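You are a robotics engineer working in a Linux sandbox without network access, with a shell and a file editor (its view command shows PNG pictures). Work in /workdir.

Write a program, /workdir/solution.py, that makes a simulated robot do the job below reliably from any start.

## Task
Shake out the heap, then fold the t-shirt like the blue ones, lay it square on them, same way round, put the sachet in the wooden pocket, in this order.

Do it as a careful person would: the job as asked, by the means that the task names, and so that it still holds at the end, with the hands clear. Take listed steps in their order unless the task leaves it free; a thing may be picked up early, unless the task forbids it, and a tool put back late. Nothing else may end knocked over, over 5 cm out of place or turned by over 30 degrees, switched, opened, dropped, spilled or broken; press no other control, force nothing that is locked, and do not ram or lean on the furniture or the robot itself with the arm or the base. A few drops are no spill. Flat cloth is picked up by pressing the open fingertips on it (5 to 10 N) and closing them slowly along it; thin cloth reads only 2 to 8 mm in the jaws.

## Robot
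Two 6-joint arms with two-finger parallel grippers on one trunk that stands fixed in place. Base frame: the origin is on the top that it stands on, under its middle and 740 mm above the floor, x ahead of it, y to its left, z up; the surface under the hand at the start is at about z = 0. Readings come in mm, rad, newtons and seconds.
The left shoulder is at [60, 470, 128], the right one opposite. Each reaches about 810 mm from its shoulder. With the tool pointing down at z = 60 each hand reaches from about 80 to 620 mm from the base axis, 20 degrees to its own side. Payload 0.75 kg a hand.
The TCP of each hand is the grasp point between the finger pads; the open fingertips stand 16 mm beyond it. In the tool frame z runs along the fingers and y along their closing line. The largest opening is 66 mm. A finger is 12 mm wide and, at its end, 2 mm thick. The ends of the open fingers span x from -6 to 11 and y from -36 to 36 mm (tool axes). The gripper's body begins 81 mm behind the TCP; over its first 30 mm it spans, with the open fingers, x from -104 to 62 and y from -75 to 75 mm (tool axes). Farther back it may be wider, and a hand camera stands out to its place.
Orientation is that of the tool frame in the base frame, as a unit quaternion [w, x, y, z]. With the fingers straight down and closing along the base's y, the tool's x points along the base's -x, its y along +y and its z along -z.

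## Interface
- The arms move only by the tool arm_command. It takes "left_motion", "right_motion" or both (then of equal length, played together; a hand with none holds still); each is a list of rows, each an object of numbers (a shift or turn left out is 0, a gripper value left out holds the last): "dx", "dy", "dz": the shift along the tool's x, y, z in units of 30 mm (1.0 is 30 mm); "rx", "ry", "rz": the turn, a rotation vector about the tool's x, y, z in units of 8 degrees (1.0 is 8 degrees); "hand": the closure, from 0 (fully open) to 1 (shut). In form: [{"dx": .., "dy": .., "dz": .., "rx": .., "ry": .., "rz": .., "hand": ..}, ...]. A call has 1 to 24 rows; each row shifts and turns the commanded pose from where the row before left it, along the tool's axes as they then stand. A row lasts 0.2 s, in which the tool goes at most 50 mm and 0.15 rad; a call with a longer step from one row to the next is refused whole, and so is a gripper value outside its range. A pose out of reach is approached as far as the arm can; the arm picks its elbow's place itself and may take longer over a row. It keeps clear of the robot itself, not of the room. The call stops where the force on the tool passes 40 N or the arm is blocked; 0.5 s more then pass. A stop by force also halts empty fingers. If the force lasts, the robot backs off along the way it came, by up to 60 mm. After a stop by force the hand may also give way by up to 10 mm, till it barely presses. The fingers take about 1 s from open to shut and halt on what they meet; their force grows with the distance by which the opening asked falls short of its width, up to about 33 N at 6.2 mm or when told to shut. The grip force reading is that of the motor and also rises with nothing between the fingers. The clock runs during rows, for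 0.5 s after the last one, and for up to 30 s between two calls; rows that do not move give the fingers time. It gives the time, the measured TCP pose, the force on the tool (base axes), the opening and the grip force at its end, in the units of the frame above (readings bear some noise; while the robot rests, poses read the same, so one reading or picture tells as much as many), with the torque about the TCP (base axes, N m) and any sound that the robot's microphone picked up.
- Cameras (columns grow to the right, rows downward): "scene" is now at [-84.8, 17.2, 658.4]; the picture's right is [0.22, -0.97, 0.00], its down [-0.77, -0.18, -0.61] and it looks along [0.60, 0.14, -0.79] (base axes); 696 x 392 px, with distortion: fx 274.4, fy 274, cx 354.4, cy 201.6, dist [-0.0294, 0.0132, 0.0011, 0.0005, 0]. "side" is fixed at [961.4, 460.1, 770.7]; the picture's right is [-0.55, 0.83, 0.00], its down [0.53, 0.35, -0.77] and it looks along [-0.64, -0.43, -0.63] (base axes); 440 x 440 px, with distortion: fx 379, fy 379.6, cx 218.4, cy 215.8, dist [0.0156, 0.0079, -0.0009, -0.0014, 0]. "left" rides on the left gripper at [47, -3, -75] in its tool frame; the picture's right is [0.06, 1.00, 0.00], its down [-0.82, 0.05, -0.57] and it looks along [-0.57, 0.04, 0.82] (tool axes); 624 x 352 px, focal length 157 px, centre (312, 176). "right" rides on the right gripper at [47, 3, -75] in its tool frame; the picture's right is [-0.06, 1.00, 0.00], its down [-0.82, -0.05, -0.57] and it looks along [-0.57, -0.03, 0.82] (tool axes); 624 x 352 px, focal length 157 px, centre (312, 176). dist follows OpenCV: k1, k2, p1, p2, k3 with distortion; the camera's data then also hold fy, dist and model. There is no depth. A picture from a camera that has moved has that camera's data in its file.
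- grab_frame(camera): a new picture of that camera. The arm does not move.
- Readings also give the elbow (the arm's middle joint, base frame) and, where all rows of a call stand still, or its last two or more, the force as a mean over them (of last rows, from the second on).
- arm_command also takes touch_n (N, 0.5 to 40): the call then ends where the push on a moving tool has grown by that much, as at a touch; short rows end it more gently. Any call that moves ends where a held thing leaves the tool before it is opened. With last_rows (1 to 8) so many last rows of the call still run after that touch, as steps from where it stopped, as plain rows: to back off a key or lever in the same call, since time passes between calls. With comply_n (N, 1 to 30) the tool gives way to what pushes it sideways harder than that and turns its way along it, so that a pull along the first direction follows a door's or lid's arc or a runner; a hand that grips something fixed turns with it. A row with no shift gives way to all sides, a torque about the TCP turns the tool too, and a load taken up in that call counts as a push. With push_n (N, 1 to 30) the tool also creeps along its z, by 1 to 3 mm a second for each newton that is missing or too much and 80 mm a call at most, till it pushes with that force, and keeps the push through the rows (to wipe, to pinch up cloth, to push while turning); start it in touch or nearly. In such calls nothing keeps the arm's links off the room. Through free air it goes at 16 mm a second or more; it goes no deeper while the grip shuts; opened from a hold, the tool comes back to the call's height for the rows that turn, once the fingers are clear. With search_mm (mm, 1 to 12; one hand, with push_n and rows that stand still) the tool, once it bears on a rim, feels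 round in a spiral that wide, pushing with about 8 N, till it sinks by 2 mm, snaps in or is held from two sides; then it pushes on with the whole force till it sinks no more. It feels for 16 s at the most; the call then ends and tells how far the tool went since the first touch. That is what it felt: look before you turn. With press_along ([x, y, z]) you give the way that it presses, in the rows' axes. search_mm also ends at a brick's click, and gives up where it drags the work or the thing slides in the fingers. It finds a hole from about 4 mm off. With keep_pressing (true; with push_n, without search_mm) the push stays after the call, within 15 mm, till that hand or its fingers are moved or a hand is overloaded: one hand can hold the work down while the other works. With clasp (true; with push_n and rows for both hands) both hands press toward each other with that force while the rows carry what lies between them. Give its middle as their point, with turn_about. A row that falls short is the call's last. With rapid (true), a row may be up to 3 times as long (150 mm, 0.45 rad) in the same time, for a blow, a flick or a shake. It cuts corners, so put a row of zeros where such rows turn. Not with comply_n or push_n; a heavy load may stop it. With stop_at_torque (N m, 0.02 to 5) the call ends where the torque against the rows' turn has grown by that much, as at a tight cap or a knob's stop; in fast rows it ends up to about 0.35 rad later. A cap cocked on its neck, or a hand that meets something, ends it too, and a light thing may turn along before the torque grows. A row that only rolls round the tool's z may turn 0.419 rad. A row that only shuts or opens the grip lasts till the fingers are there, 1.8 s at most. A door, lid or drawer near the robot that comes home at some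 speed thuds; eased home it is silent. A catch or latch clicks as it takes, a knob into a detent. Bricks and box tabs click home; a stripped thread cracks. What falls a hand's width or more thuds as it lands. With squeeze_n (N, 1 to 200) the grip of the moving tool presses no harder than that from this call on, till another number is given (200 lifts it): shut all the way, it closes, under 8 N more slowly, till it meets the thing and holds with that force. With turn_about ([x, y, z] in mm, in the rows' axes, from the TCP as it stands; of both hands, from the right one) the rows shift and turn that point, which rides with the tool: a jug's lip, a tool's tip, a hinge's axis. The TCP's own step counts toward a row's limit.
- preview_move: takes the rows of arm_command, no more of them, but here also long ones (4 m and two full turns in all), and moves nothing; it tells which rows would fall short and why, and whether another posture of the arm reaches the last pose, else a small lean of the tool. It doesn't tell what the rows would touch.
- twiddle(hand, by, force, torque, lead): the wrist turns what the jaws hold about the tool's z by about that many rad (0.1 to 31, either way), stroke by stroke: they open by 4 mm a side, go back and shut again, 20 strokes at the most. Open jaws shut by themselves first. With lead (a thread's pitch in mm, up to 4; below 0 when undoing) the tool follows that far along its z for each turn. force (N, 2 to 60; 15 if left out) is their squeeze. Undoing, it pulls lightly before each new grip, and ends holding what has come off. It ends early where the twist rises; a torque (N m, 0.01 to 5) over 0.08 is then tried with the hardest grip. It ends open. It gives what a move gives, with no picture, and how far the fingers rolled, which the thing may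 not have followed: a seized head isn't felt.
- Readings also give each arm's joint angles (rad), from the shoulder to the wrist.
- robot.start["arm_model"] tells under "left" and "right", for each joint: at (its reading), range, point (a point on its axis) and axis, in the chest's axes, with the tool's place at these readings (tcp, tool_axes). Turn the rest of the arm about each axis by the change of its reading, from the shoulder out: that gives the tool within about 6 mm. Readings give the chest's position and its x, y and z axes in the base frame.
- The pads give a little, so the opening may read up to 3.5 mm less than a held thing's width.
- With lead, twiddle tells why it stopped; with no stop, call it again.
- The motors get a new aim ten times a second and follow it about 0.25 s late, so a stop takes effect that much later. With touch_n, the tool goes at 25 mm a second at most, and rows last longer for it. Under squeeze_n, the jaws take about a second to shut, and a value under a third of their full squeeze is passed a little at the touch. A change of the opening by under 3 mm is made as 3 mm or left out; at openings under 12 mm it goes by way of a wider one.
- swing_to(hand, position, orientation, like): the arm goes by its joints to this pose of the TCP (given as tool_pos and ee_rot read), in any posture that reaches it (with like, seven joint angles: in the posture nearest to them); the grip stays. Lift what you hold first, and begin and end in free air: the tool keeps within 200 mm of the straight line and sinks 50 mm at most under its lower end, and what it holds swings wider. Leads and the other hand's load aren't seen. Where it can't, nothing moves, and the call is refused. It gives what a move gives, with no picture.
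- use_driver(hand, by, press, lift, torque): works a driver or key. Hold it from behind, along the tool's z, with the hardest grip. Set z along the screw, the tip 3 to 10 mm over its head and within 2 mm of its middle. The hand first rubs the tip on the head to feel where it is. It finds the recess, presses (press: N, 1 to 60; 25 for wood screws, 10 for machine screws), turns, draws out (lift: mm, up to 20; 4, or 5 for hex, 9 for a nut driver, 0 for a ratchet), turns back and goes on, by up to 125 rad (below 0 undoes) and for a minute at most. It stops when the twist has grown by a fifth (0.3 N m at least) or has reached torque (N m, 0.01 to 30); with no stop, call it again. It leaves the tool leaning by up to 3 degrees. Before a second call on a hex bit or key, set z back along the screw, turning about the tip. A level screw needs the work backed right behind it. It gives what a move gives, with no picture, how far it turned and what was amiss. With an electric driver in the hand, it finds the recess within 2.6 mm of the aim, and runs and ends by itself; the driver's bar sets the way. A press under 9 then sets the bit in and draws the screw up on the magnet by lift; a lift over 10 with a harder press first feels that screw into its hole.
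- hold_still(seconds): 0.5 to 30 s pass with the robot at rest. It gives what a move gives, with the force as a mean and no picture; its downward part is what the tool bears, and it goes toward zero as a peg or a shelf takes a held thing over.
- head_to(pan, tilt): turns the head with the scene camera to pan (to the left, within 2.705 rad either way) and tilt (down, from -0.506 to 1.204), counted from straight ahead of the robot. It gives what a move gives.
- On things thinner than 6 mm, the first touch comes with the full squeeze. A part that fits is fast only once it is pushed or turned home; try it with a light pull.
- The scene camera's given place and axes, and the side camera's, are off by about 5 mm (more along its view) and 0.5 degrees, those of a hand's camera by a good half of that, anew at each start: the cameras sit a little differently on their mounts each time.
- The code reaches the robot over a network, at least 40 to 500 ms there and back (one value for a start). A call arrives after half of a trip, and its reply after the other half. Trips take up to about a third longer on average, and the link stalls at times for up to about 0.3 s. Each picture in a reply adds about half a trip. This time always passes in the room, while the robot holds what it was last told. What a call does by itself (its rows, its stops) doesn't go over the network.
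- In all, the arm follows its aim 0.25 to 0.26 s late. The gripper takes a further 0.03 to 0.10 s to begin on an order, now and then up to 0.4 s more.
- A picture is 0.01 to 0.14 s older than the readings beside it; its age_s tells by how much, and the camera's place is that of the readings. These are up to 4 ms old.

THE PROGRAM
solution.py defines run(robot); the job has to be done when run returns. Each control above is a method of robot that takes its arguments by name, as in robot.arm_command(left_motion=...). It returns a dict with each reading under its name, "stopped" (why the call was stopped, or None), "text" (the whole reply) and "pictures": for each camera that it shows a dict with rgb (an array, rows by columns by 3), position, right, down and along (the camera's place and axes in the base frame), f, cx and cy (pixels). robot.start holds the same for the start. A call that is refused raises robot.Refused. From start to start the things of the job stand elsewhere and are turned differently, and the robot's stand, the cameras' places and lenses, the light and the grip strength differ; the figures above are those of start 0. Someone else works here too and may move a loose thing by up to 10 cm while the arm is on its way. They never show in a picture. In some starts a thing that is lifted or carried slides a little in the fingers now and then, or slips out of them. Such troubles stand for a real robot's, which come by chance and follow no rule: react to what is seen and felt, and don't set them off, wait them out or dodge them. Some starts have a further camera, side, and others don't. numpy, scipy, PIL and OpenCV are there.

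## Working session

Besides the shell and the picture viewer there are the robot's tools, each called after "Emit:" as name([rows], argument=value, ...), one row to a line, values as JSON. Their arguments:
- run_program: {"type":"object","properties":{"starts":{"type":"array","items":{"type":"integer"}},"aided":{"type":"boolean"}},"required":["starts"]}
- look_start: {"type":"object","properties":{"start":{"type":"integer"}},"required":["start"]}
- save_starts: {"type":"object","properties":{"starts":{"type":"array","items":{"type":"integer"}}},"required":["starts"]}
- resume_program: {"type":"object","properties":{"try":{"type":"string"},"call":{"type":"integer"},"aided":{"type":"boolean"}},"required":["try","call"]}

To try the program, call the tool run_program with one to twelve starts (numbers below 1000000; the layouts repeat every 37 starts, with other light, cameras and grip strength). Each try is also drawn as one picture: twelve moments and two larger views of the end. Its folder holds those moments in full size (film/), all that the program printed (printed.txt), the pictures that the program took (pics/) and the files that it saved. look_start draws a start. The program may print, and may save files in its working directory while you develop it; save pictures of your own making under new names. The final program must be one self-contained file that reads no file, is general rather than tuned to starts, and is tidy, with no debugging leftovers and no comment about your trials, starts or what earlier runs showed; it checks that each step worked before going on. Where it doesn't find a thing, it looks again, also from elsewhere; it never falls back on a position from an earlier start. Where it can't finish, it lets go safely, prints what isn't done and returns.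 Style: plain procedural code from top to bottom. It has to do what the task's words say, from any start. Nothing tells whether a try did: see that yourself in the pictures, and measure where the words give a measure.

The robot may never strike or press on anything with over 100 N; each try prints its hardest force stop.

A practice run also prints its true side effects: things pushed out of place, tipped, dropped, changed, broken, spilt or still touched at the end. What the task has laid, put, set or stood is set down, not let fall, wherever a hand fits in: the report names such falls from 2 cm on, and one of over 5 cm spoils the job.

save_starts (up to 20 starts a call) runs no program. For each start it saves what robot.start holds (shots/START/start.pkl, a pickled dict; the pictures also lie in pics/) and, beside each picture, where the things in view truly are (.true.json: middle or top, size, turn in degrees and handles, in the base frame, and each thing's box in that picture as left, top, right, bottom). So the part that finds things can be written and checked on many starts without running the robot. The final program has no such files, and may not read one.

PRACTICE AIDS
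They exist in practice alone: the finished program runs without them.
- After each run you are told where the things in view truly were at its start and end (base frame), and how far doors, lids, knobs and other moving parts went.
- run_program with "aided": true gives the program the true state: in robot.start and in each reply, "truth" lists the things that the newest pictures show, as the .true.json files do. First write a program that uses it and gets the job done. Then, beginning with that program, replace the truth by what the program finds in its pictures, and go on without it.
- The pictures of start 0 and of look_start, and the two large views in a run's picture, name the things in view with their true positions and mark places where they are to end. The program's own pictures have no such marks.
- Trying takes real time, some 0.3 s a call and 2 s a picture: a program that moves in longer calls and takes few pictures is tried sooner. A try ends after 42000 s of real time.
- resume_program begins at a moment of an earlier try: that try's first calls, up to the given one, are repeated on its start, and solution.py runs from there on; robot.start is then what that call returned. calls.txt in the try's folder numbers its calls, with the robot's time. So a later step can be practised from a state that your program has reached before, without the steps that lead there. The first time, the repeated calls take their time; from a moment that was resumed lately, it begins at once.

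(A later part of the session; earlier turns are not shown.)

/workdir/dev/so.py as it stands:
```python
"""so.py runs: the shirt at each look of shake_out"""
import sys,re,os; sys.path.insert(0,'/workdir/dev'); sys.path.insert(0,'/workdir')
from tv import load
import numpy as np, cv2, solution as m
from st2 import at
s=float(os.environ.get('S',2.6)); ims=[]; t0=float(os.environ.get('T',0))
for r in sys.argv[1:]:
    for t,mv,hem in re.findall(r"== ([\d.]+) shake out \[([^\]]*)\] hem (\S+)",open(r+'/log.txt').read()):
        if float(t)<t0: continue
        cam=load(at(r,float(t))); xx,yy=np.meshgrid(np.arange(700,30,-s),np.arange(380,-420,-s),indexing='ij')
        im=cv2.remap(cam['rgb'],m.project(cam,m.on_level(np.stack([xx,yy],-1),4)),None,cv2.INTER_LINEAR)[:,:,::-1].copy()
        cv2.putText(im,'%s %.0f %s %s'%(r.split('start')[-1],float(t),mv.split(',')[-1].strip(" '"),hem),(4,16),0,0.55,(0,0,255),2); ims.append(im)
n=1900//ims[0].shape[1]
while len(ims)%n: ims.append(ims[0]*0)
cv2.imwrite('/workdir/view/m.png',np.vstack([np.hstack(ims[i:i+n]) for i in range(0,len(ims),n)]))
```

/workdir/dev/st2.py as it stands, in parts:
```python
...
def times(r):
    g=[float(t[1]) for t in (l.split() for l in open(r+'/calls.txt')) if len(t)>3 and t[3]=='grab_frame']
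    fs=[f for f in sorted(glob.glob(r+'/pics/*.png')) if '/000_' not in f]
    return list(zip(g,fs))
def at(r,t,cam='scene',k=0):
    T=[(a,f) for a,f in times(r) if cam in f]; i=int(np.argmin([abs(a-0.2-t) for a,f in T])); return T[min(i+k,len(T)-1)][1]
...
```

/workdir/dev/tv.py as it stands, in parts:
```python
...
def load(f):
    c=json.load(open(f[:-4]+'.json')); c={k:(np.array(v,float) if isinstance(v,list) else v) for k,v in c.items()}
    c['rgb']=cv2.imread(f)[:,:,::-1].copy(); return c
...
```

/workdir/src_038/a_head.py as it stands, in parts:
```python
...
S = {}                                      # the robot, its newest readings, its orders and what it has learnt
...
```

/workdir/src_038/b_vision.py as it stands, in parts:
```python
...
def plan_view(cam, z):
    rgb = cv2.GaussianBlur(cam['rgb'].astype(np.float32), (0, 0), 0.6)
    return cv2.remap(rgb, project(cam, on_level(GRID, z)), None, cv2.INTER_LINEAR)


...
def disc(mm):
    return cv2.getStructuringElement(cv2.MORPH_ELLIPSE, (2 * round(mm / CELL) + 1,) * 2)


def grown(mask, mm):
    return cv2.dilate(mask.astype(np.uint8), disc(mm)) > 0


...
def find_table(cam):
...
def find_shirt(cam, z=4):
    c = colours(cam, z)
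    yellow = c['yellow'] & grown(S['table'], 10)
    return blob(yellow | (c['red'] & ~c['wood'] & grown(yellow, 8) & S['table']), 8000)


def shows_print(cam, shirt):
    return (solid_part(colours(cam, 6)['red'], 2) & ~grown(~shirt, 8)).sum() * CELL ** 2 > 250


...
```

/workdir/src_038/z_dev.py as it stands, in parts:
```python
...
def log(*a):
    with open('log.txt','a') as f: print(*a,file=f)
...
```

```bash
cd /workdir; diff src_037/c_steps.py src_038/c_steps.py | sed -n 1,40p; cat dev/pst2.py; cd runs; grep -c "passed its limit" 03[2-8]_*/log.txt | grep -v ":0"
```

```text
56c56
<         p = p - (0, 0, np.interp(force(hand)[2], (2, 10, 14, 24), (8, 0, 0, -5)) * give(hand, p))
---
>         p = p - (0, 0, np.interp(force(hand)[2], (3, 12, 17, 25), (8, 0, 0, -3.5)) * give(hand, p))
88c88
<     for deeper, gap, steeper, least in ((0, 9, 0, thick), (4, 5, -5, 0.8 * thick), (8, 9, 3, 0)):
---
>     for deeper, gap, steeper, least in ((0, 9, 0, thick), (4, 5, -4, 0.8 * thick), (8, 9, 3, 0)):
161a162,167
> def plain_grip(hand, p, out, level=0.):
>     """A grip with both fingertips on the cloth, near an end of it that faces out."""
>     return {'middle': p, 'out': out, 'span': 36, 'rise': 0, 'draw': -4 * out, 'peek': 0,
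>             'R': leaning(hand, [on_level(p, level - 8), on_level(p, level + 110)], bearing(hand, p), 24)}
> 
> 
164,166d169
<     on_pile = (np.abs(to_frame(ends, S['board']) - (PILE_MIDDLE, 0)) < PILE / 2 - 15).all(1).any()
<     insist(on_pile and 'the t-shirt lies crumpled on the pile')
< 
168,170c171
<         out = unit(ends[takers[hand]] - ends[1 - takers[hand]])
<         return {'middle': p, 'out': out, 'span': 36, 'rise': 0, 'draw': -4 * out, 'peek': 0,
<                 'R': leaning(hand, [on_level(p, -8), on_level(p, 110)], bearing(hand, p), 24)}
---
>         return plain_grip(hand, p, unit(ends[takers[hand]] - ends[1 - takers[hand]]))
266a268,276
> def take_off_pile(p):
>     """Pinch the shirt at p on the pile, lift it clear and draw it out on the table. Gives where it was let go."""
>     grips = {'left': plain_grip('left', p + usual_offset(['left']), vec(0, 0), PILE_TOP)}
>     hover(grips, PILE_TOP + 70)
>     press_and_shut(grips, PILE_TOP + 14)
>     carry({'left': [raised('left', 200, 25), aloft('left', p, 470, 55)]})
>     return put_down()
> 
> 
270c280
<     for moves_left in range(12, -1, -1):
---
>     for moves_left in range(14, -1, -1):
274c284,285
import re,sys,numpy as np
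want=sys.argv[1]
for r in sys.argv[2:]:
    L=open(r+'/log.txt').read().splitlines(); stage='?'; last={}; n={}; ed={'l':[],'r':[]}; first={}
    for i,l in enumerate(L):
        if l.startswith('=='):
            n={}
            for k,v in(('shake out','heap'),('sides waist','waist'),('sides cuff','cuff'),('strip','shoulder'),('board','fold'),('packet','fold')):
                if k in l: stage=v
        if 'match' in l and stage=='heap': stage='hem'
        mm=re.match(r'\s+match (l|r)',l)
        if mm: ed[mm[1]]=[]
        mm=re.match(r'\s+edge (l|r)\w+ (\S+)',l)
        if mm: ed[mm[1]].append(mm[2])
        if l.startswith('[down]') or l.startswith('[pinch]'):
            for k in(1,2):
                m=re.match(r'\s+([lr]) tip=\[([^\]]*)\] err=\[([^\]]*)\] F=\[([^\]]*)\] w=([\d.]+)',L[i+k]) if i+k<len(L) else None
                if not m: break
                h=m[1]; p=np.array(m[2].split(),float); e=np.array(m[3].split(),float); F=np.array(m[4].split(','),float)
                if l.startswith('[down]'): last[h]=(p,F,float(m[5]))
                else:
                    n[h]=n.get(h,0)+1
                    if stage==want: print(r[:3],r.split('start')[-1].rjust(4),h,'try',n[h],'w %4.1f'%float(m[5]),'z %5.1f -> %5.1f'%(last[h][0][2],p[2]),'F %4.1f -> %4.1f'%(last[h][1][2],F[2]),'span %.0f'%last[h][2],'moved',np.round(p[:2]-last[h][0][:2]),'edges',ed[h],'<<<<' if float(m[5])<1.7 else '')
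036_start138/log.txt:1
038_start158/log.txt:1
038_start161/log.txt:1
```

```bash
cd /workdir/runs; cat > ../dev/pst3.py <<'E'
"""pst3.py runs: every pinch: hand, distance, last F, opening"""
import sys,re,numpy as np
R=[]
for r in sys.argv[1:]:
    stage='heap'; last={}; lines=open(r+'/log.txt').read().splitlines(); tag=None; retry=set(); edges=0; stop=False
    for l in lines:
        if l.startswith('=='):
            retry=set(); stage='heap' if 'shake out' in l else 'waist' if 'waist' in l else 'cuff' if 'cuff' in l else 'shoulder' if 'strip' in l else 'fold' if 'board' in l or 'packet' in l else stage
        if 'match' in l and stage=='heap': stage='hem'
        if 'passed its limit' in l: stop=True
        if l.startswith('['): tag=l.split(']')[0][1:]; t=l.split('t=')[-1]
        g=re.match(r'    ([lr]) tip=\[([^\]]*)\] err=\[([^\]]*)\] F=\[([^\]]*)\] w=([\d.]+)',l)
        if g:
            h=g[1]; p=np.array(g[2].split(),float); F=np.array(g[4].split(','),float)
            if tag=='down': last[h]=F
            if tag=='pinch' and h in last:
                R.append((r,stage,h,np.hypot(p[0]-60,abs(p[1])-470),last.pop(h)[2],np.linalg.norm(F),float(g[5]),h in retry,stop,t)); retry.add(h)
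        if 'MISSED' in l or 'fold ' in l or 'hem span' in l: stop=False
for st in('heap','hem','waist','cuff','shoulder','fold'):
    for lo,hi in((-9,8),(8,10),(10,12),(12,15),(15,19),(19,60)):
        w=np.array([x[6] for x in R if x[1]==st and lo<=x[4]<hi and not x[7]]); f=[x[5] for x in R if x[1]==st and lo<=x[4]<hi and not x[7]]
        if len(w): print(f'{st:9}F {lo:3}-{hi:3} n={len(w):3} empty {(w<0.4).sum():2} thin(<1.55) {((w>=0.4)&(w<1.55)).sum():2} <1.85 {((w>=1.55)&(w<1.85)).sum():2} median {np.median(w):.1f}  |F| after {np.median(f):.0f} max {max(f):.0f}')
for x in R:
    if x[6]<1.55 or x[8]: print(x[0][:3],x[0][-3:],x[9],x[1],x[2],'d=%.0f F=%.1f |F|=%.0f w=%.1f'%x[3:7],'retry'*x[7],'STOP'*x[8])
E
python3 ../dev/pst3.py 036_* 037_* 038_*
```

```text
heap     F  -9-  8 n= 27 empty  0 thin(<1.55)  0 <1.85  3 median 3.1  |F| after 13 max 16
heap     F   8- 10 n= 48 empty  1 thin(<1.55)  0 <1.85  0 median 2.9  |F| after 13 max 20
heap     F  10- 12 n= 27 empty  1 thin(<1.55)  0 <1.85  0 median 3.0  |F| after 13 max 24
heap     F  12- 15 n= 10 empty  0 thin(<1.55)  0 <1.85  0 median 3.0  |F| after 12 max 16
heap     F  15- 19 n= 11 empty  0 thin(<1.55)  0 <1.85  0 median 2.8  |F| after 14 max 24
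heap     F  19- 60 n=  5 empty  0 thin(<1.55)  0 <1.85  2 median 1.9  |F| after 16 max 20
hem      F  -9-  8 n= 12 empty  0 thin(<1.55)  0 <1.85  1 median 2.5  |F| after 14 max 16
hem      F   8- 10 n= 20 empty  0 thin(<1.55)  0 <1.85  0 median 2.4  |F| after 12 max 17
hem      F  10- 12 n= 14 empty  1 thin(<1.55)  0 <1.85  1 median 2.3  |F| after 11 max 15
hem      F  12- 15 n= 19 empty  1 thin(<1.55)  0 <1.85  2 median 2.2  |F| after 11 max 15
hem      F  15- 19 n= 28 empty  0 thin(<1.55)  1 <1.85  0 median 2.2  |F| after 11 max 16
hem      F  19- 60 n= 11 empty  1 thin(<1.55)  0 <1.85  0 median 2.2  |F| after 11 max 14
waist    F  -9-  8 n=  8 empty  0 thin(<1.55)  0 <1.85  1 median 2.2  |F| after 14 max 16
waist    F   8- 10 n= 12 empty  2 thin(<1.55)  0 <1.85  1 median 2.2  |F| after 16 max 18
waist    F  10- 12 n= 17 empty  0 thin(<1.55)  1 <1.85  3 median 2.0  |F| after 13 max 19
waist    F  12- 15 n= 15 empty  0 thin(<1.55)  0 <1.85  0 median 2.1  |F| after 15 max 21
waist    F  15- 19 n= 21 empty  1 thin(<1.55)  1 <1.85  4 median 2.2  |F| after 15 max 23
waist    F  19- 60 n= 11 empty  0 thin(<1.55)  0 <1.85  1 median 2.2  |F| after 15 max 19
cuff     F  -9-  8 n=  6 empty  0 thin(<1.55)  1 <1.85  4 median 1.8  |F| after 12 max 17
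cuff     F   8- 10 n= 15 empty  0 thin(<1.55)  1 <1.85  2 median 2.2  |F| after 14 max 17
cuff     F  10- 12 n= 22 empty  0 thin(<1.55)  1 <1.85  5 median 2.2  |F| after 12 max 18
cuff     F  12- 15 n= 18 empty  1 thin(<1.55)  1 <1.85  4 median 2.2  |F| after 13 max 16
cuff     F  15- 19 n= 18 empty  1 thin(<1.55)  0 <1.85  3 median 2.0  |F| after 13 max 16
cuff     F  19- 60 n=  1 empty  0 thin(<1.55)  0 <1.85  0 median 2.3  |F| after 12 max 12
shoulder F  -9-  8 n=  4 empty  1 thin(<1.55)  1 <1.85  1 median 1.6  |F| after 17 max 18
shoulder F   8- 10 n= 14 empty  1 thin(<1.55)  0 <1.85  2 median 2.3  |F| after 15 max 17
shoulder F  10- 12 n= 21 empty  2 thin(<1.55)  0 <1.85  1 median 3.0  |F| after 15 max 17
shoulder F  12- 15 n= 21 empty  2 thin(<1.55)  0 <1.85  0 median 2.6  |F| after 15 max 18
shoulder F  15- 19 n= 14 empty  2 thin(<1.55)  1 <1.85  1 median 2.5  |F| after 15 max 18
shoulder F  19- 60 n=  4 empty  0 thin(<1.55)  0 <1.85  1 median 2.4  |F| after 16 max 18
fold     F  -9-  8 n= 16 empty  0 thin(<1.55)  0 <1.85  0 median 6.5  |F| after 17 max 20
fold     F   8- 10 n= 32 empty  0 thin(<1.55)  0 <1.85  1 median 6.4  |F| after 17 max 20
fold     F  10- 12 n= 14 empty  1 thin(<1.55)  0 <1.85  0 median 6.9  |F| after 15 max 19
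fold     F  12- 15 n=  5 empty  1 thin(<1.55)  0 <1.85  0 median 7.2  |F| after 18 max 19
fold     F  15- 19 n=  4 empty  0 thin(<1.55)  0 <1.85  0 median 6.8  |F| after 18 max 19
fold     F  19- 60 n=  1 empty  0 thin(<1.55)  0 <1.85  0 median 9.0  |F| after 19 max 19
036 132 123.3 shoulder r d=567 F=15.1 |F|=18 w=0.0  
036 133 13.8 heap r d=635 F=10.7 |F|=11 w=0.0  
036 138 69.2 waist r d=305 F=18.2 |F|=23 w=0.0  
036 138 76.9 waist r d=304 F=12.9 |F|=13 w=0.0 retry 
036 138 85.6 waist r d=296 F=22.5 |F|=3 w=2.3 retry STOP
036 138 136.1 shoulder r d=600 F=8.5 |F|=15 w=0.0  
037 142 106.2 shoulder l d=647 F=13.6 |F|=18 w=0.0  
037 144 92.9 cuff r d=395 F=9.6 |F|=11 w=1.5  
037 144 133.8 shoulder r d=567 F=11.2 |F|=14 w=0.0  
037 146 144.2 shoulder l d=635 F=15.6 |F|=15 w=1.4  
037 148 45.6 hem r d=507 F=10.4 |F|=8 w=0.0  
037 148 54.3 hem r d=506 F=8.2 |F|=12 w=0.0 retry 
037 148 62.1 hem r d=503 F=6.6 |F|=12 w=0.0 retry 
037 148 75.9 hem r d=495 F=20.9 |F|=10 w=0.0  
037 148 84.7 hem r d=500 F=9.3 |F|=13 w=1.3 retry 
037 148 208.2 shoulder r d=585 F=16.6 |F|=12 w=0.0  
037 148 217.5 shoulder r d=582 F=10.2 |F|=14 w=0.0 retry 
037 150 88.4 cuff r d=380 F=14.8 |F|=10 w=1.4  
037 150 125.3 shoulder l d=655 F=10.1 |F|=16 w=0.0  
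037 150 170.0 fold l d=522 F=10.5 |F|=16 w=0.0  
037 153 128.0 shoulder r d=586 F=13.5 |F|=12 w=0.0  
038 157 507.9 cuff r d=396 F=10.3 |F|=12 w=1.2  
038 158 75.1 waist l d=365 F=11.5 |F|=3 w=1.4  STOP
038 158 75.1 waist r d=275 F=15.2 |F|=5 w=1.8  STOP
038 158 387.0 hem l d=587 F=13.8 |F|=15 w=0.0  
038 158 456.0 cuff r d=394 F=13.8 |F|=15 w=0.0  
038 158 463.6 cuff r d=397 F=8.7 |F|=17 w=0.0 retry 
038 158 512.1 shoulder r d=548 F=7.3 |F|=18 w=1.4  
038 158 521.3 shoulder l d=612 F=8.5 |F|=12 w=0.0 retry 
038 158 521.3 shoulder r d=542 F=9.3 |F|=14 w=1.4 retry 
038 160 16.9 heap r d=529 F=8.3 |F|=11 w=0.0  
038 160 85.1 waist l d=372 F=17.1 |F|=11 w=1.4  
038 160 119.8 cuff l d=431 F=15.9 |F|=11 w=0.0  
038 161 368.9 hem l d=381 F=14.0 |F|=4 w=2.4  STOP
038 161 368.9 hem r d=286 F=23.6 |F|=5 w=2.1  STOP
038 163 97.1 cuff r d=425 F=7.7 |F|=17 w=1.2  
038 164 77.2 waist l d=386 F=8.5 |F|=16 w=0.0  
038 165 40.7 hem r d=523 F=15.1 |F|=9 w=1.5  
038 165 73.7 waist r d=297 F=9.8 |F|=15 w=0.0  
038 165 169.2 fold r d=464 F=12.3 |F|=17 w=0.0  
038 165 179.2 fold r d=453 F=13.8 |F|=15 w=0.0 retry 
038 165 188.4 fold r d=441 F=7.4 |F|=17 w=0.0 retry 
038 165 203.2 fold r d=447 F=7.1 |F|=15 w=0.0 retry 
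038 165 213.1 fold r d=425 F=8.5 |F|=15 w=0.0 retry 
038 165 225.1 fold r d=418 F=8.6 |F|=16 w=0.0 retry 
038 165 240.8 fold r d=449 F=12.3 |F|=15 w=0.0 retry 
038 165 252.7 fold r d=429 F=9.8 |F|=16 w=0.0 retry 
038 165 264.8 fold r d=423 F=6.4 |F|=17 w=0.0 retry 
038 165 488.3 shoulder r d=600 F=6.8 |F|=14 w=0.0  
```

```bash
cd /workdir/runs; cat ../dev/st2.py | head -50; python3 ../dev/so.py 038_start157 038_start158 038_start161 038_start165
```

```text
"""st2.py runs..: per run: flat, after waist, strip, mid-carry, packet in the strip frame (uses order of hand pictures)"""
import sys,re,glob; sys.path.insert(0,'/workdir/dev'); sys.path.insert(0,'/workdir')
from tv import load
import numpy as np, cv2, os, solution as m
m.log=lambda *a:None
def times(r):
    g=[float(t[1]) for t in (l.split() for l in open(r+'/calls.txt')) if len(t)>3 and t[3]=='grab_frame']
    fs=[f for f in sorted(glob.glob(r+'/pics/*.png')) if '/000_' not in f]
    return list(zip(g,fs))
def at(r,t,cam='scene',k=0):
    T=[(a,f) for a,f in times(r) if cam in f]; i=int(np.argmin([abs(a-0.2-t) for a,f in T])); return T[min(i+k,len(T)-1)][1]
if __name__=='__main__':
  rows=[]; s=float(os.environ.get('S',1.5))
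  for r in sys.argv[1:]:
    L=open(r+'/log.txt').read(); g=re.findall(r'== ([\d.]+) strip \[([^\]]*)\]',L)
    if not g: continue
    ts=float(g[0][0]); fr=np.array(g[0][1].split(),float)
    w=[float(x) for x in re.findall(r'== ([\d.]+) sides waist',L) if float(x)<=ts]; c=[float(x) for x in re.findall(r'== ([\d.]+) sides cuff',L) if float(x)<=ts]
    p=[float(x) for x in re.findall(r'== ([\d.]+) packet',L)]
    F={'flat':lambda:at(r,w[-2]),'waist':lambda:at(r,w[-1]),'strip':lambda:at(r,ts),'mid':lambda:at(r,p[-1],k=-1),'packet':lambda:at(r,p[-1])}
    for k in os.environ.get('K','flat,waist,strip,mid,packet').split(','):
        W=250 if k in('flat','waist') else 135
        uu,vv=np.meshgrid(np.arange(270,-240,-s),np.arange(W,-W,-s),indexing='ij')
        try: cam=load(F[k]())
        except Exception: rows.append(np.zeros(uu.shape+(3,),np.uint8)); continue
        im=cv2.remap(cam['rgb'],m.project(cam,m.on_level(m.place(np.stack([uu,vv],-1),fr),6)),None,cv2.INTER_CUBIC)[:,:,::-1].copy()
        for v in(-94,94): im[::4,int((W+v)/s)]=(255,0,0)
        cv2.putText(im,r.split('start')[-1],(4,16),0,0.55,(0,0,255),2); rows.append(im)
  out=[[]]
  for im in rows:
    if sum(x.shape[1] for x in out[-1])+im.shape[1]>int(os.environ.get('W',1900)): out.append([])
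    out[-1].append(im)
  out=[np.hstack(o) for o in out]; w=max(o.shape[1] for o in out)
  cv2.imwrite('/workdir/view/m.png',np.vstack([np.pad(o,((0,0),(0,w-o.shape[1]),(0,0))) for o in out]))
```

View /workdir/view/m.png

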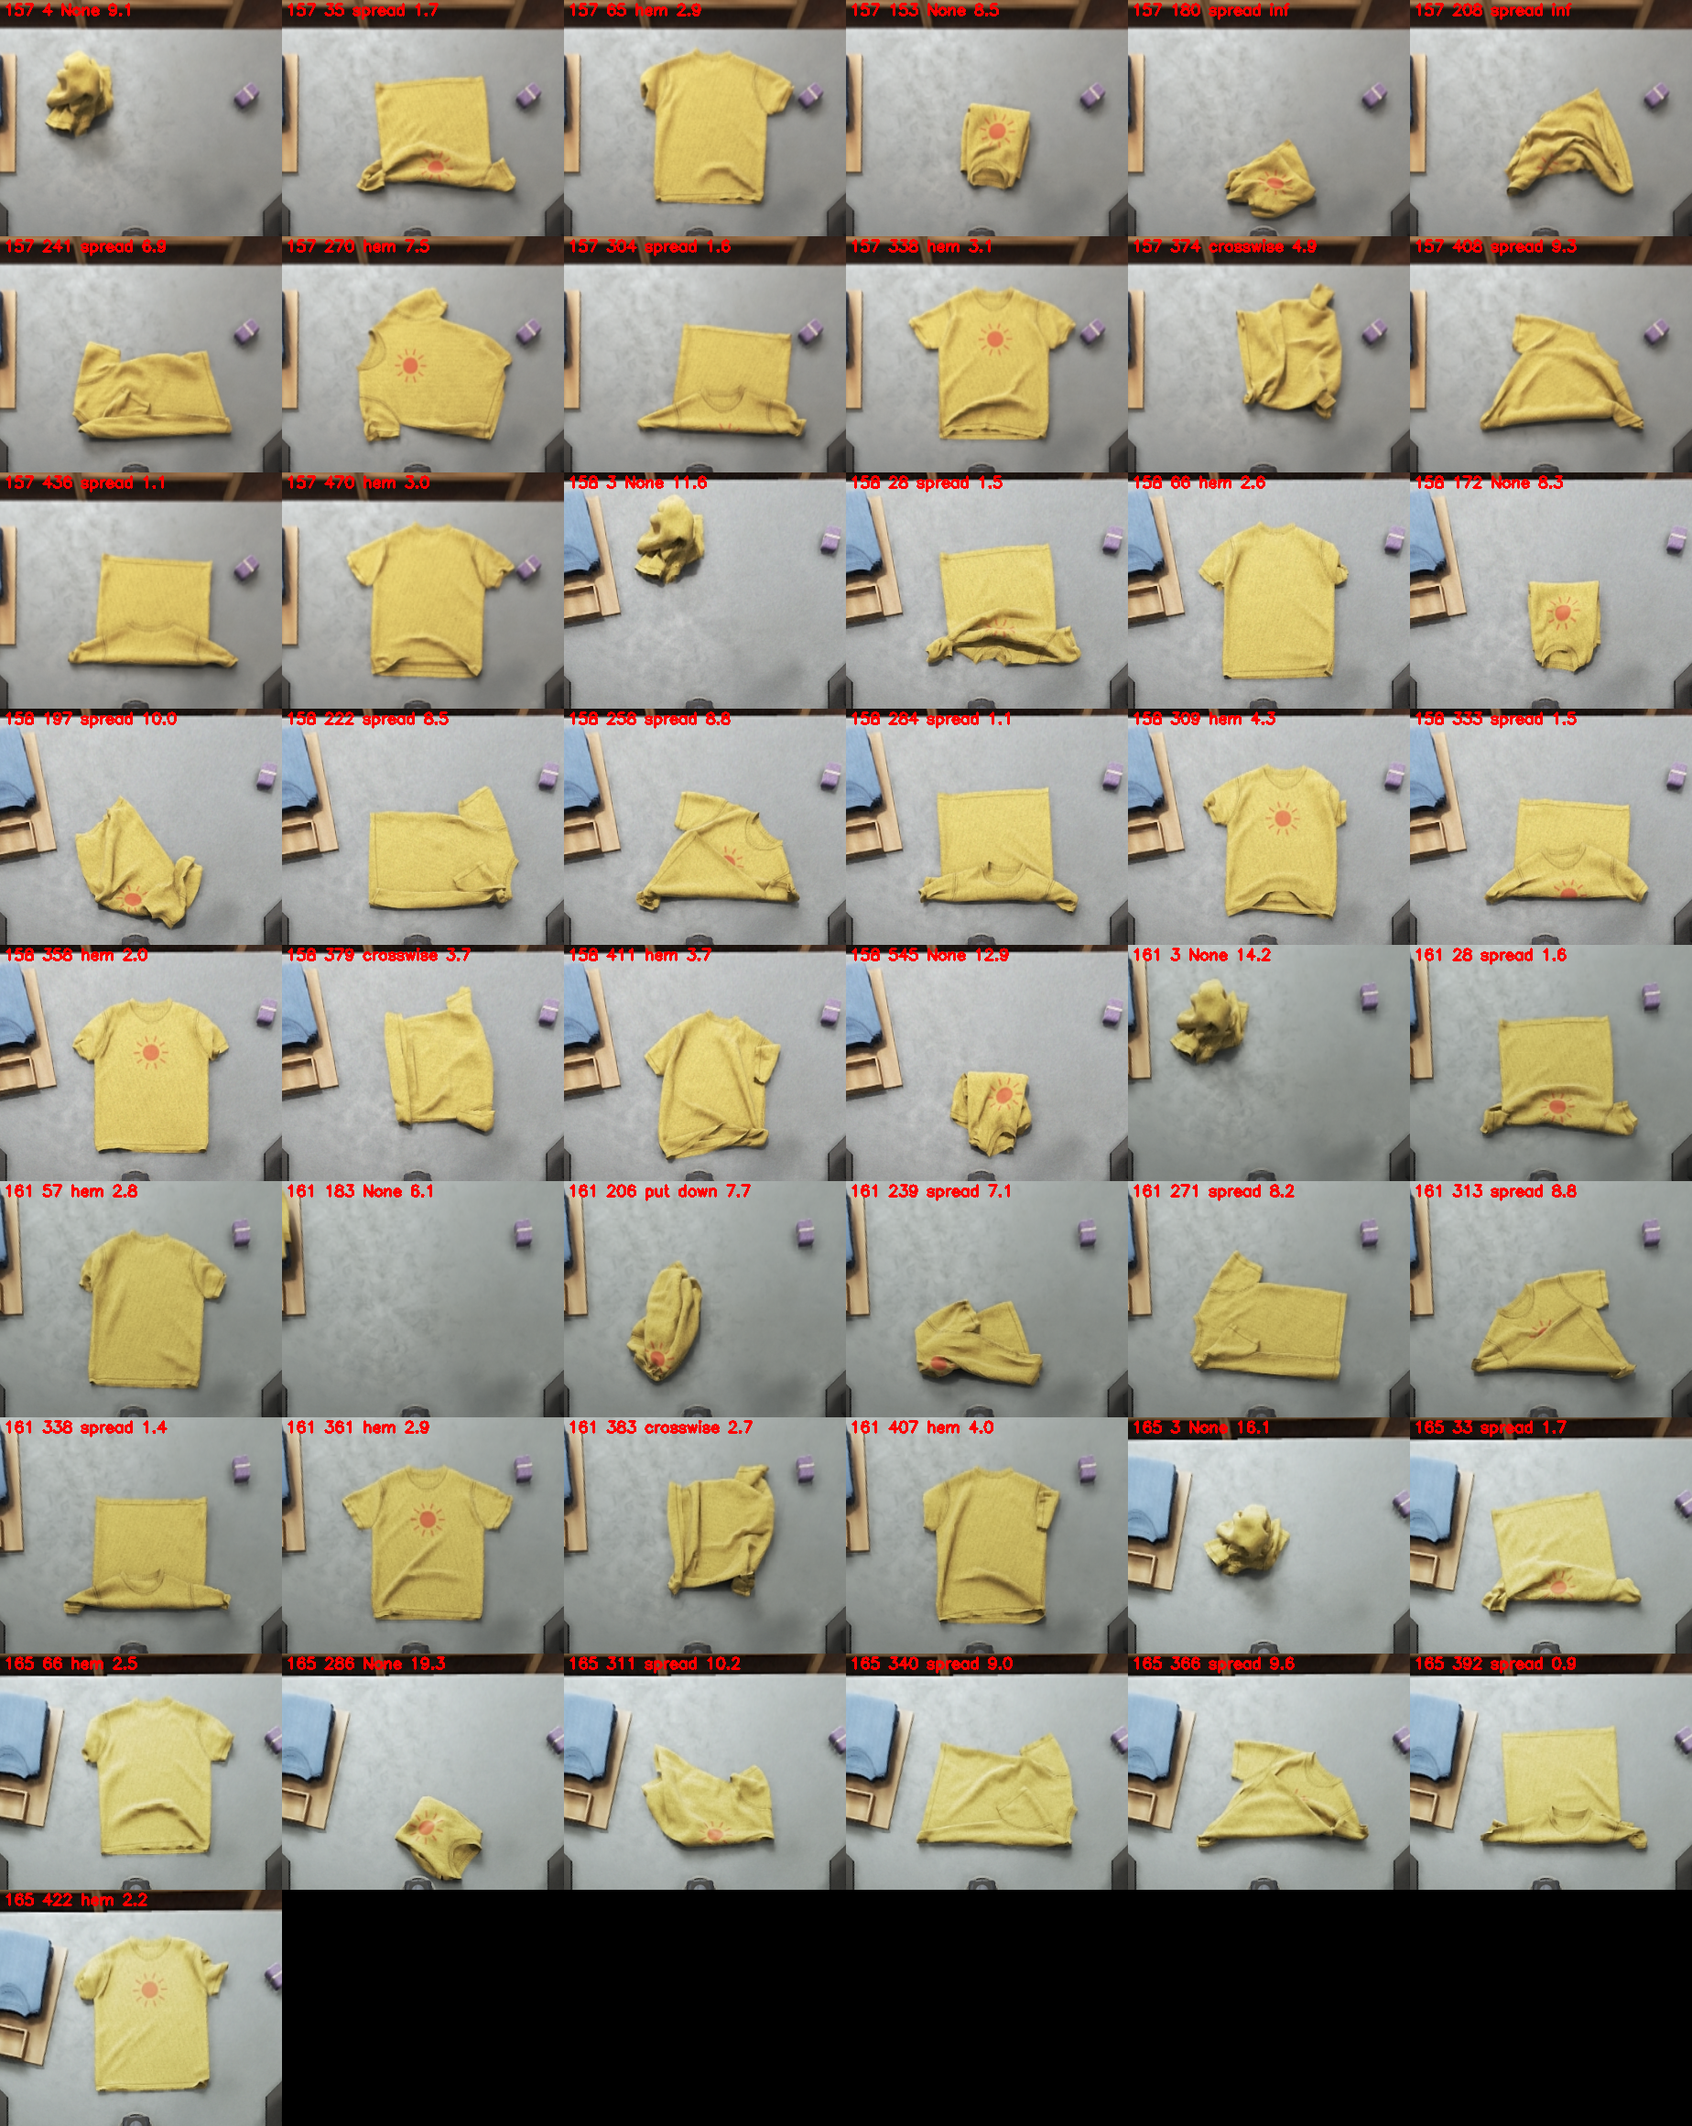

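```bash
cd /workdir/runs; cat > /tmp/pr.py <<'E'
import sys,glob,re,os; sys.path.insert(0,'/workdir/dev'); sys.path.insert(0,'/workdir')
from tv import load
import numpy as np, cv2, solution as m
from st2 import times, at
from multiprocessing import Pool
def f(r):
    try: L=open(r+'/log.txt').read()
    except Exception: return []
    fs=[f for t,f in times(r) if 'scene' in f and t>1]
    if not fs: return []
    m.S['table']=m.find_table(load(fs[0])); out=[]
    if m.S['table'] is None: return []
    for kind,pat in(('flat',r"== ([\d.]+) shake out [^\n]*'hem'\] hem"),('packet',r'== ([\d.]+) packet'),('pile',r'== ([\d.]+) on pile')):
        for t in re.findall(pat,L):
            cam=load(at(r,float(t))); sh=m.find_shirt(cam,6)
            if sh is None: continue
            rgb=m.plan_view(cam,6)+1; red=np.log(rgb[...,0]/rgb[...,1]); red=np.where(m.grown(~sh,8),0,red-np.median(red[sh]))
            out.append((kind,round(float(cv2.erode(red.astype(np.float32),m.disc(8)).max()),3),r,t,bool(m.shows_print(cam,sh)),int(sh.sum()*4)))
    return out
with Pool(8) as P: R=sum(P.map(f,sorted(glob.glob('03[0-8]_*')+glob.glob('02[0-9]_*'))),[])
for k in('flat','packet','pile'):
    X=sorted(x for x in R if x[0]==k); print(k,len(X),np.percentile([x[1] for x in X],[0,10,50,90,100]))
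    for x in (X[-22:] if k=='flat' else X[:8]): print('  ',x)
X=sorted((x[5],x[2],x[3]) for x in R if x[0]=='flat'); print(X[:24])
E
timeout 550 python3 /tmp/pr.py
```

```text
flat 91 [0.05  0.064 0.098 0.29  0.583]
   ('flat', 0.119, '027_start121', '155.3', False, 86688)
   ('flat', 0.121, '036_start129', '57.1', False, 131444)
   ('flat', 0.122, '032_start1005', '66.0', False, 141140)
   ('flat', 0.124, '027_start118', '158.2', False, 139260)
   ('flat', 0.125, '027_start115', '267.7', False, 126808)
   ('flat', 0.127, '036_start133', '67.3', False, 137056)
   ('flat', 0.137, '027_start112', '56.8', False, 143868)
   ('flat', 0.14, '036_start132', '54.1', False, 143616)
   ('flat', 0.156, '027_start117', '57.0', False, 144220)
   ('flat', 0.169, '037_start148', '112.3', False, 143716)
   ('flat', 0.186, '037_start148', '143.2', False, 130272)
   ('flat', 0.192, '035_start133', '62.9', False, 136560)
   ('flat', 0.29, '038_start165', '421.6', False, 140592)
   ('flat', 0.376, '027_start112', '269.5', True, 110176)
   ('flat', 0.404, '027_start120', '300.8', True, 144520)
   ('flat', 0.408, '038_start158', '308.9', True, 132780)
   ('flat', 0.408, '038_start158', '358.0', True, 142992)
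   ('flat', 0.481, '038_start157', '337.8', True, 141492)
   ('flat', 0.487, '038_start161', '361.3', True, 147236)
   ('flat', 0.495, '027_start121', '105.8', True, 124336)
   ('flat', 0.507, '038_start157', '270.1', True, 134016)
   ('flat', 0.583, '027_start120', '133.1', True, 126312)
packet 76 [0.092  0.2415 0.4185 0.5095 0.558 ]
   ('packet', 0.092, '027_start139', '211.0', False, 75980)
   ('packet', 0.102, '027_start139', '180.2', False, 77620)
   ('packet', 0.124, '038_start165', '513.5', False, 40556)
   ('packet', 0.126, '027_start112', '132.4', False, 65004)
   ('packet', 0.177, '032_start112', '153.0', False, 67508)
   ('packet', 0.178, '032_start112', '168.4', False, 68008)
   ('packet', 0.178, '032_start112', '183.6', False, 68404)
   ('packet', 0.213, '037_start148', '237.6', True, 41488)
pile 63 [0.109  0.2872 0.389  0.4858 0.582 ]
   ('pile', 0.109, '038_start165', '554.4', False, 50676)
   ('pile', 0.147, '038_start160', '223.5', False, 55136)
   ('pile', 0.194, '037_start144', '196.5', False, 59456)
   ('pile', 0.222, '034_start127', '212.7', False, 52160)
   ('pile', 0.24, '033_start127', '214.2', False, 51024)
   ('pile', 0.283, '036_start132', '195.4', True, 51684)
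   ('pile', 0.287, '037_start151', '164.5', False, 58768)
   ('pile', 0.288, '035_start130', '176.3', True, 52512)
[(86688, '027_start121', '155.3'), (106508, '027_start115', '299.8'), (110176, '027_start112', '269.5'), (115304, '038_start158', '410.9'), (124336, '027_start121', '105.8'), (126312, '027_start120', '133.1'), (126808, '027_start115', '267.7'), (130272, '037_start148', '143.2'), (131444, '036_start129', '57.1'), (132780, '038_start158', '308.9'), (133492, '035_start129', '56.7'), (134016, '038_start157', '270.1'), (136560, '035_start133', '62.9'), (136692, '027_start139', '97.0'), (136764, '027_start116', '65.3'), (137056, '036_start133', '67.3'), (137216, '032_start128', '57.0'), (137468, '038_start161', '407.1'), (137932, '036_start178', '59.0'), (138436, '037_start151', '51.5'), (138680, '027_start119', '117.9'), (138912, '027_start114', '69.2'), (139080, '038_start158', '66.5'), (139260, '027_start118', '158.2')]
```

```bash
cd /workdir/runs; sed -i 's/red=np.log(rgb\[...,0\]\/rgb\[...,1\]);/red=np.log(rgb)@(1,-1.35,0.35);/; s/X\[-22:\] if k==.flat. else X\[:8\]/X[-15:] if k=="flat" else X[:11]/; /^X=sorted((x\[5\]/d' /tmp/pr.py; timeout 550 python3 /tmp/pr.py
```

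```text
flat 91 [0.021 0.042 0.065 0.324 0.639]
   ('flat', 0.091, '036_start135', '57.6', False, 145856)
   ('flat', 0.094, '027_start115', '267.7', False, 126808)
   ('flat', 0.096, '038_start157', '470.3', False, 144064)
   ('flat', 0.108, '035_start133', '62.9', False, 136560)
   ('flat', 0.119, '027_start117', '57.0', False, 144220)
   ('flat', 0.324, '027_start112', '269.5', True, 110176)
   ('flat', 0.332, '038_start165', '421.6', False, 140592)
   ('flat', 0.464, '038_start158', '308.9', True, 132780)
   ('flat', 0.467, '027_start120', '300.8', True, 144520)
   ('flat', 0.468, '038_start158', '358.0', True, 142992)
   ('flat', 0.565, '038_start157', '337.8', True, 141492)
   ('flat', 0.573, '038_start161', '361.3', True, 147236)
   ('flat', 0.577, '027_start121', '105.8', True, 124336)
   ('flat', 0.598, '038_start157', '270.1', True, 134016)
   ('flat', 0.639, '027_start120', '133.1', True, 126312)
packet 76 [0.062  0.2935 0.499  0.581  0.63  ]
   ('packet', 0.062, '027_start112', '132.4', False, 65004)
   ('packet', 0.065, '038_start165', '513.5', False, 40556)
   ('packet', 0.076, '027_start139', '180.2', False, 77620)
   ('packet', 0.077, '027_start139', '211.0', False, 75980)
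   ('packet', 0.091, '032_start112', '183.6', False, 68404)
   ('packet', 0.092, '032_start112', '153.0', False, 67508)
   ('packet', 0.108, '032_start112', '168.4', False, 68008)
   ('packet', 0.282, '037_start148', '237.6', True, 41488)
   ('packet', 0.305, '035_start137', '127.7', False, 42288)
   ('packet', 0.342, '038_start165', '144.8', True, 38064)
   ('packet', 0.346, '032_start116', '242.3', True, 41908)
pile 63 [0.036  0.3484 0.446  0.5554 0.656 ]
   ('pile', 0.036, '038_start165', '554.4', False, 50676)
   ('pile', 0.186, '037_start144', '196.5', False, 59456)
   ('pile', 0.186, '038_start160', '223.5', False, 55136)
   ('pile', 0.309, '034_start127', '212.7', False, 52160)
   ('pile', 0.318, '033_start127', '214.2', False, 51024)
   ('pile', 0.347, '036_start137', '182.1', True, 49732)
   ('pile', 0.348, '035_start137', '173.7', True, 52568)
   ('pile', 0.35, '036_start132', '195.4', True, 51684)
   ('pile', 0.351, '037_start151', '164.5', False, 58768)
   ('pile', 0.369, '032_start1005', '174.4', True, 53160)
   ('pile', 0.37, '035_start130', '176.3', True, 52512)
```

```bash
cd /workdir/runs; K=flat,waist,strip,mid,packet S=1.6 python3 ../dev/st2.py 038_start160 038_start161 038_start163 037_start149 038_start159 038_start156; awk '/== 75.5 shake/,/== 223.5/' 038_start160/log.txt | grep -E "^==|fold |MISSED|hem|corner|pinch|landed|  [lr] tip.*g=2[0-9]|lag .*w" | cut -c1-200
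```

```text
== 75.5 shake out [None, 'spread', 'hem'] hem 2.7 area 148912.0 print False
      truth {'centre': [331.0, -43.0, 4.0], 'corners': [[97.0, 98.0, 5.0], [116.0, -206.0, 4.0], [471.0, -240.0, 7.0], [467.0, 122.0, 11.0]], 'top_z': 28.0, 'own_corners': [[121.0, -197.0, 5.0], [100.
== 75.5 sides waist {'left': array([ 55., 162.]), 'right': array([ 55., 162.])}
      truth {'centre': [331.0, -43.0, 4.0], 'corners': [[97.0, 98.0, 5.0], [116.0, -206.0, 4.0], [471.0, -240.0, 7.0], [467.0, 122.0, 11.0]], 'top_z': 28.0, 'own_corners': [[121.0, -197.0, 5.0], [100.
[pinch] t=85.1
   MISSED ['left']
[pinch] t=94.2
   fold left [ 55. 140.] [ 55. 140.] 36
   fold right [ 55. 144.] [ 55. 144.] 32
== 110.5 sides waist {'left': array([55., 88.]), 'right': array([55., 90.])}
      truth {'centre': [322.0, -43.0, 6.0], 'corners': [[106.0, -137.0, 5.0], [401.0, -247.0, 7.0], [534.0, 28.0, 2.0], [364.0, 173.0, 8.0]], 'top_z': 29.0, 'own_corners': [[122.0, -63.0, 8.0], [110.0
== 110.5 sides cuff {'left': array([255., 211.]), 'right': array([280., 203.])}
      truth {'centre': [322.0, -43.0, 6.0], 'corners': [[106.0, -137.0, 5.0], [401.0, -247.0, 7.0], [534.0, 28.0, 2.0], [364.0, 173.0, 8.0]], 'top_z': 29.0, 'own_corners': [[122.0, -63.0, 8.0], [110.0
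[pinch] t=119.8
    l tip=[353.9 154.1   1.5] err=[ 4.8 -0.6 10.9] F=[-2.9, 4.8, 8.9] w=0.0 g=26.3
   MISSED ['left']
[pinch] t=128.8
   fold left [255. 182.] [274. 198.] -54
   fold right [280. 184.] [281. 206.] -62
== 148.9 sides cuff {'left': array([236.,  92.]), 'right': array([227.,  87.])}
      truth {'centre': [320.0, -39.0, 9.0], 'corners': [[95.0, 26.0, 12.0], [106.0, -137.0, 4.0], [536.0, -81.0, 3.0], [534.0, 26.0, 2.0]], 'top_z': 39.0, 'own_corners': [[122.0, -64.0, 7.0], [112.0, 
== 148.9 sides waist {'left': array([55., 87.]), 'right': array([55., 92.])}
      truth {'centre': [320.0, -39.0, 9.0], 'corners': [[95.0, 26.0, 12.0], [106.0, -137.0, 4.0], [536.0, -81.0, 3.0], [534.0, 26.0, 2.0]], 'top_z': 39.0, 'own_corners': [[122.0, -64.0, 7.0], [112.0, 
== 148.9 strip [311.5 -33.6   4.2] [-211.  233.] [(20, 85, 82), (60, 90, 87), (100, 92, 93), (140, 91, 93), (180, 92, 91), (220, 89, 90), (260, 89, 86), (300, 84, 84), (340, 81, 80), (380, 76, 75)]
      truth {'centre': [320.0, -39.0, 9.0], 'corners': [[95.0, 26.0, 12.0], [106.0, -137.0, 4.0], [536.0, -81.0, 3.0], [534.0, 26.0, 2.0]], 'top_z': 39.0, 'own_corners': [[122.0, -64.0, 7.0], [112.0, 
   corner left 233 72
   corner right 227 72
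[pinch] t=159.5
   hem [-209.    1.] drag [100.   0.] {'left': array([199.96969472,  48.43224892]), 'right': array([196.39711392, -50.15470608])} 55.293477501096056
   hem now [-116.   25.]
[landed] t=169.1
== 173.4 packet [246. 246.] [-126.  126.]
      truth {'centre': [277.0, -19.0, 16.0], 'corners': [[149.0, 43.0, 23.0], [170.0, -92.0, 21.0], [370.0, -103.0, 40.0], [358.0, 78.0, 12.0]], 'top_z': 53.0, 'own_corners': [[212.0, -33.0, 7.0], [20
== 173.4 board [227.  305.1   5. ] goal [230. 320. -25.]
      truth {'centre': [277.0, -19.0, 16.0], 'corners': [[149.0, 43.0, 23.0], [170.0, -92.0, 21.0], [370.0, -103.0, 40.0], [358.0, 78.0, 12.0]], 'top_z': 53.0, 'own_corners': [[212.0, -33.0, 7.0], [20
== 191.3 board [232.4 317.3 -28.1] goal [230. 320. -25.]
      truth {'centre': [277.0, -19.0, 16.0], 'corners': [[149.0, 43.0, 23.0], [170.0, -92.0, 21.0], [370.0, -103.0, 40.0], [358.0, 78.0, 12.0]], 'top_z': 53.0, 'own_corners': [[212.0, -33.0, 7.0], [20
[pinch] t=202.8
   lag {'left': array([-1.,  1., -1.]), 'right': array([ -0.,   2., -12.])} w [5.7, 5.7] T -0.5
   lag {'left': array([ 0., -2., -4.]), 'right': array([ 4.,  1., -6.])} w [5.7, 5.6] T -1.9
   lag {'left': array([-3.,  0.,  2.]), 'right': array([-1.,  4.,  5.])} w [5.7, 5.6] T -0.4
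   lag {'left': array([-2., -1.,  3.]), 'right': array([-6.,  8., -0.])} w [5.7, 5.7] T 3.2
      truth {'centre': [386.0, 223.0, 63.0], 'corners': [[259.0, 192.0, 74.0], [409.0, 101.0, 65.0], [507.0, 258.0, 65.0], [347.0, 360.0, 49.0]], 'top_z': 88.0, 'own_corners': [[296.0, 230.0, 67.0], [
== 223.5 on pile: near far left left right right [13.  2. 20. 10.  5.  6.]
```

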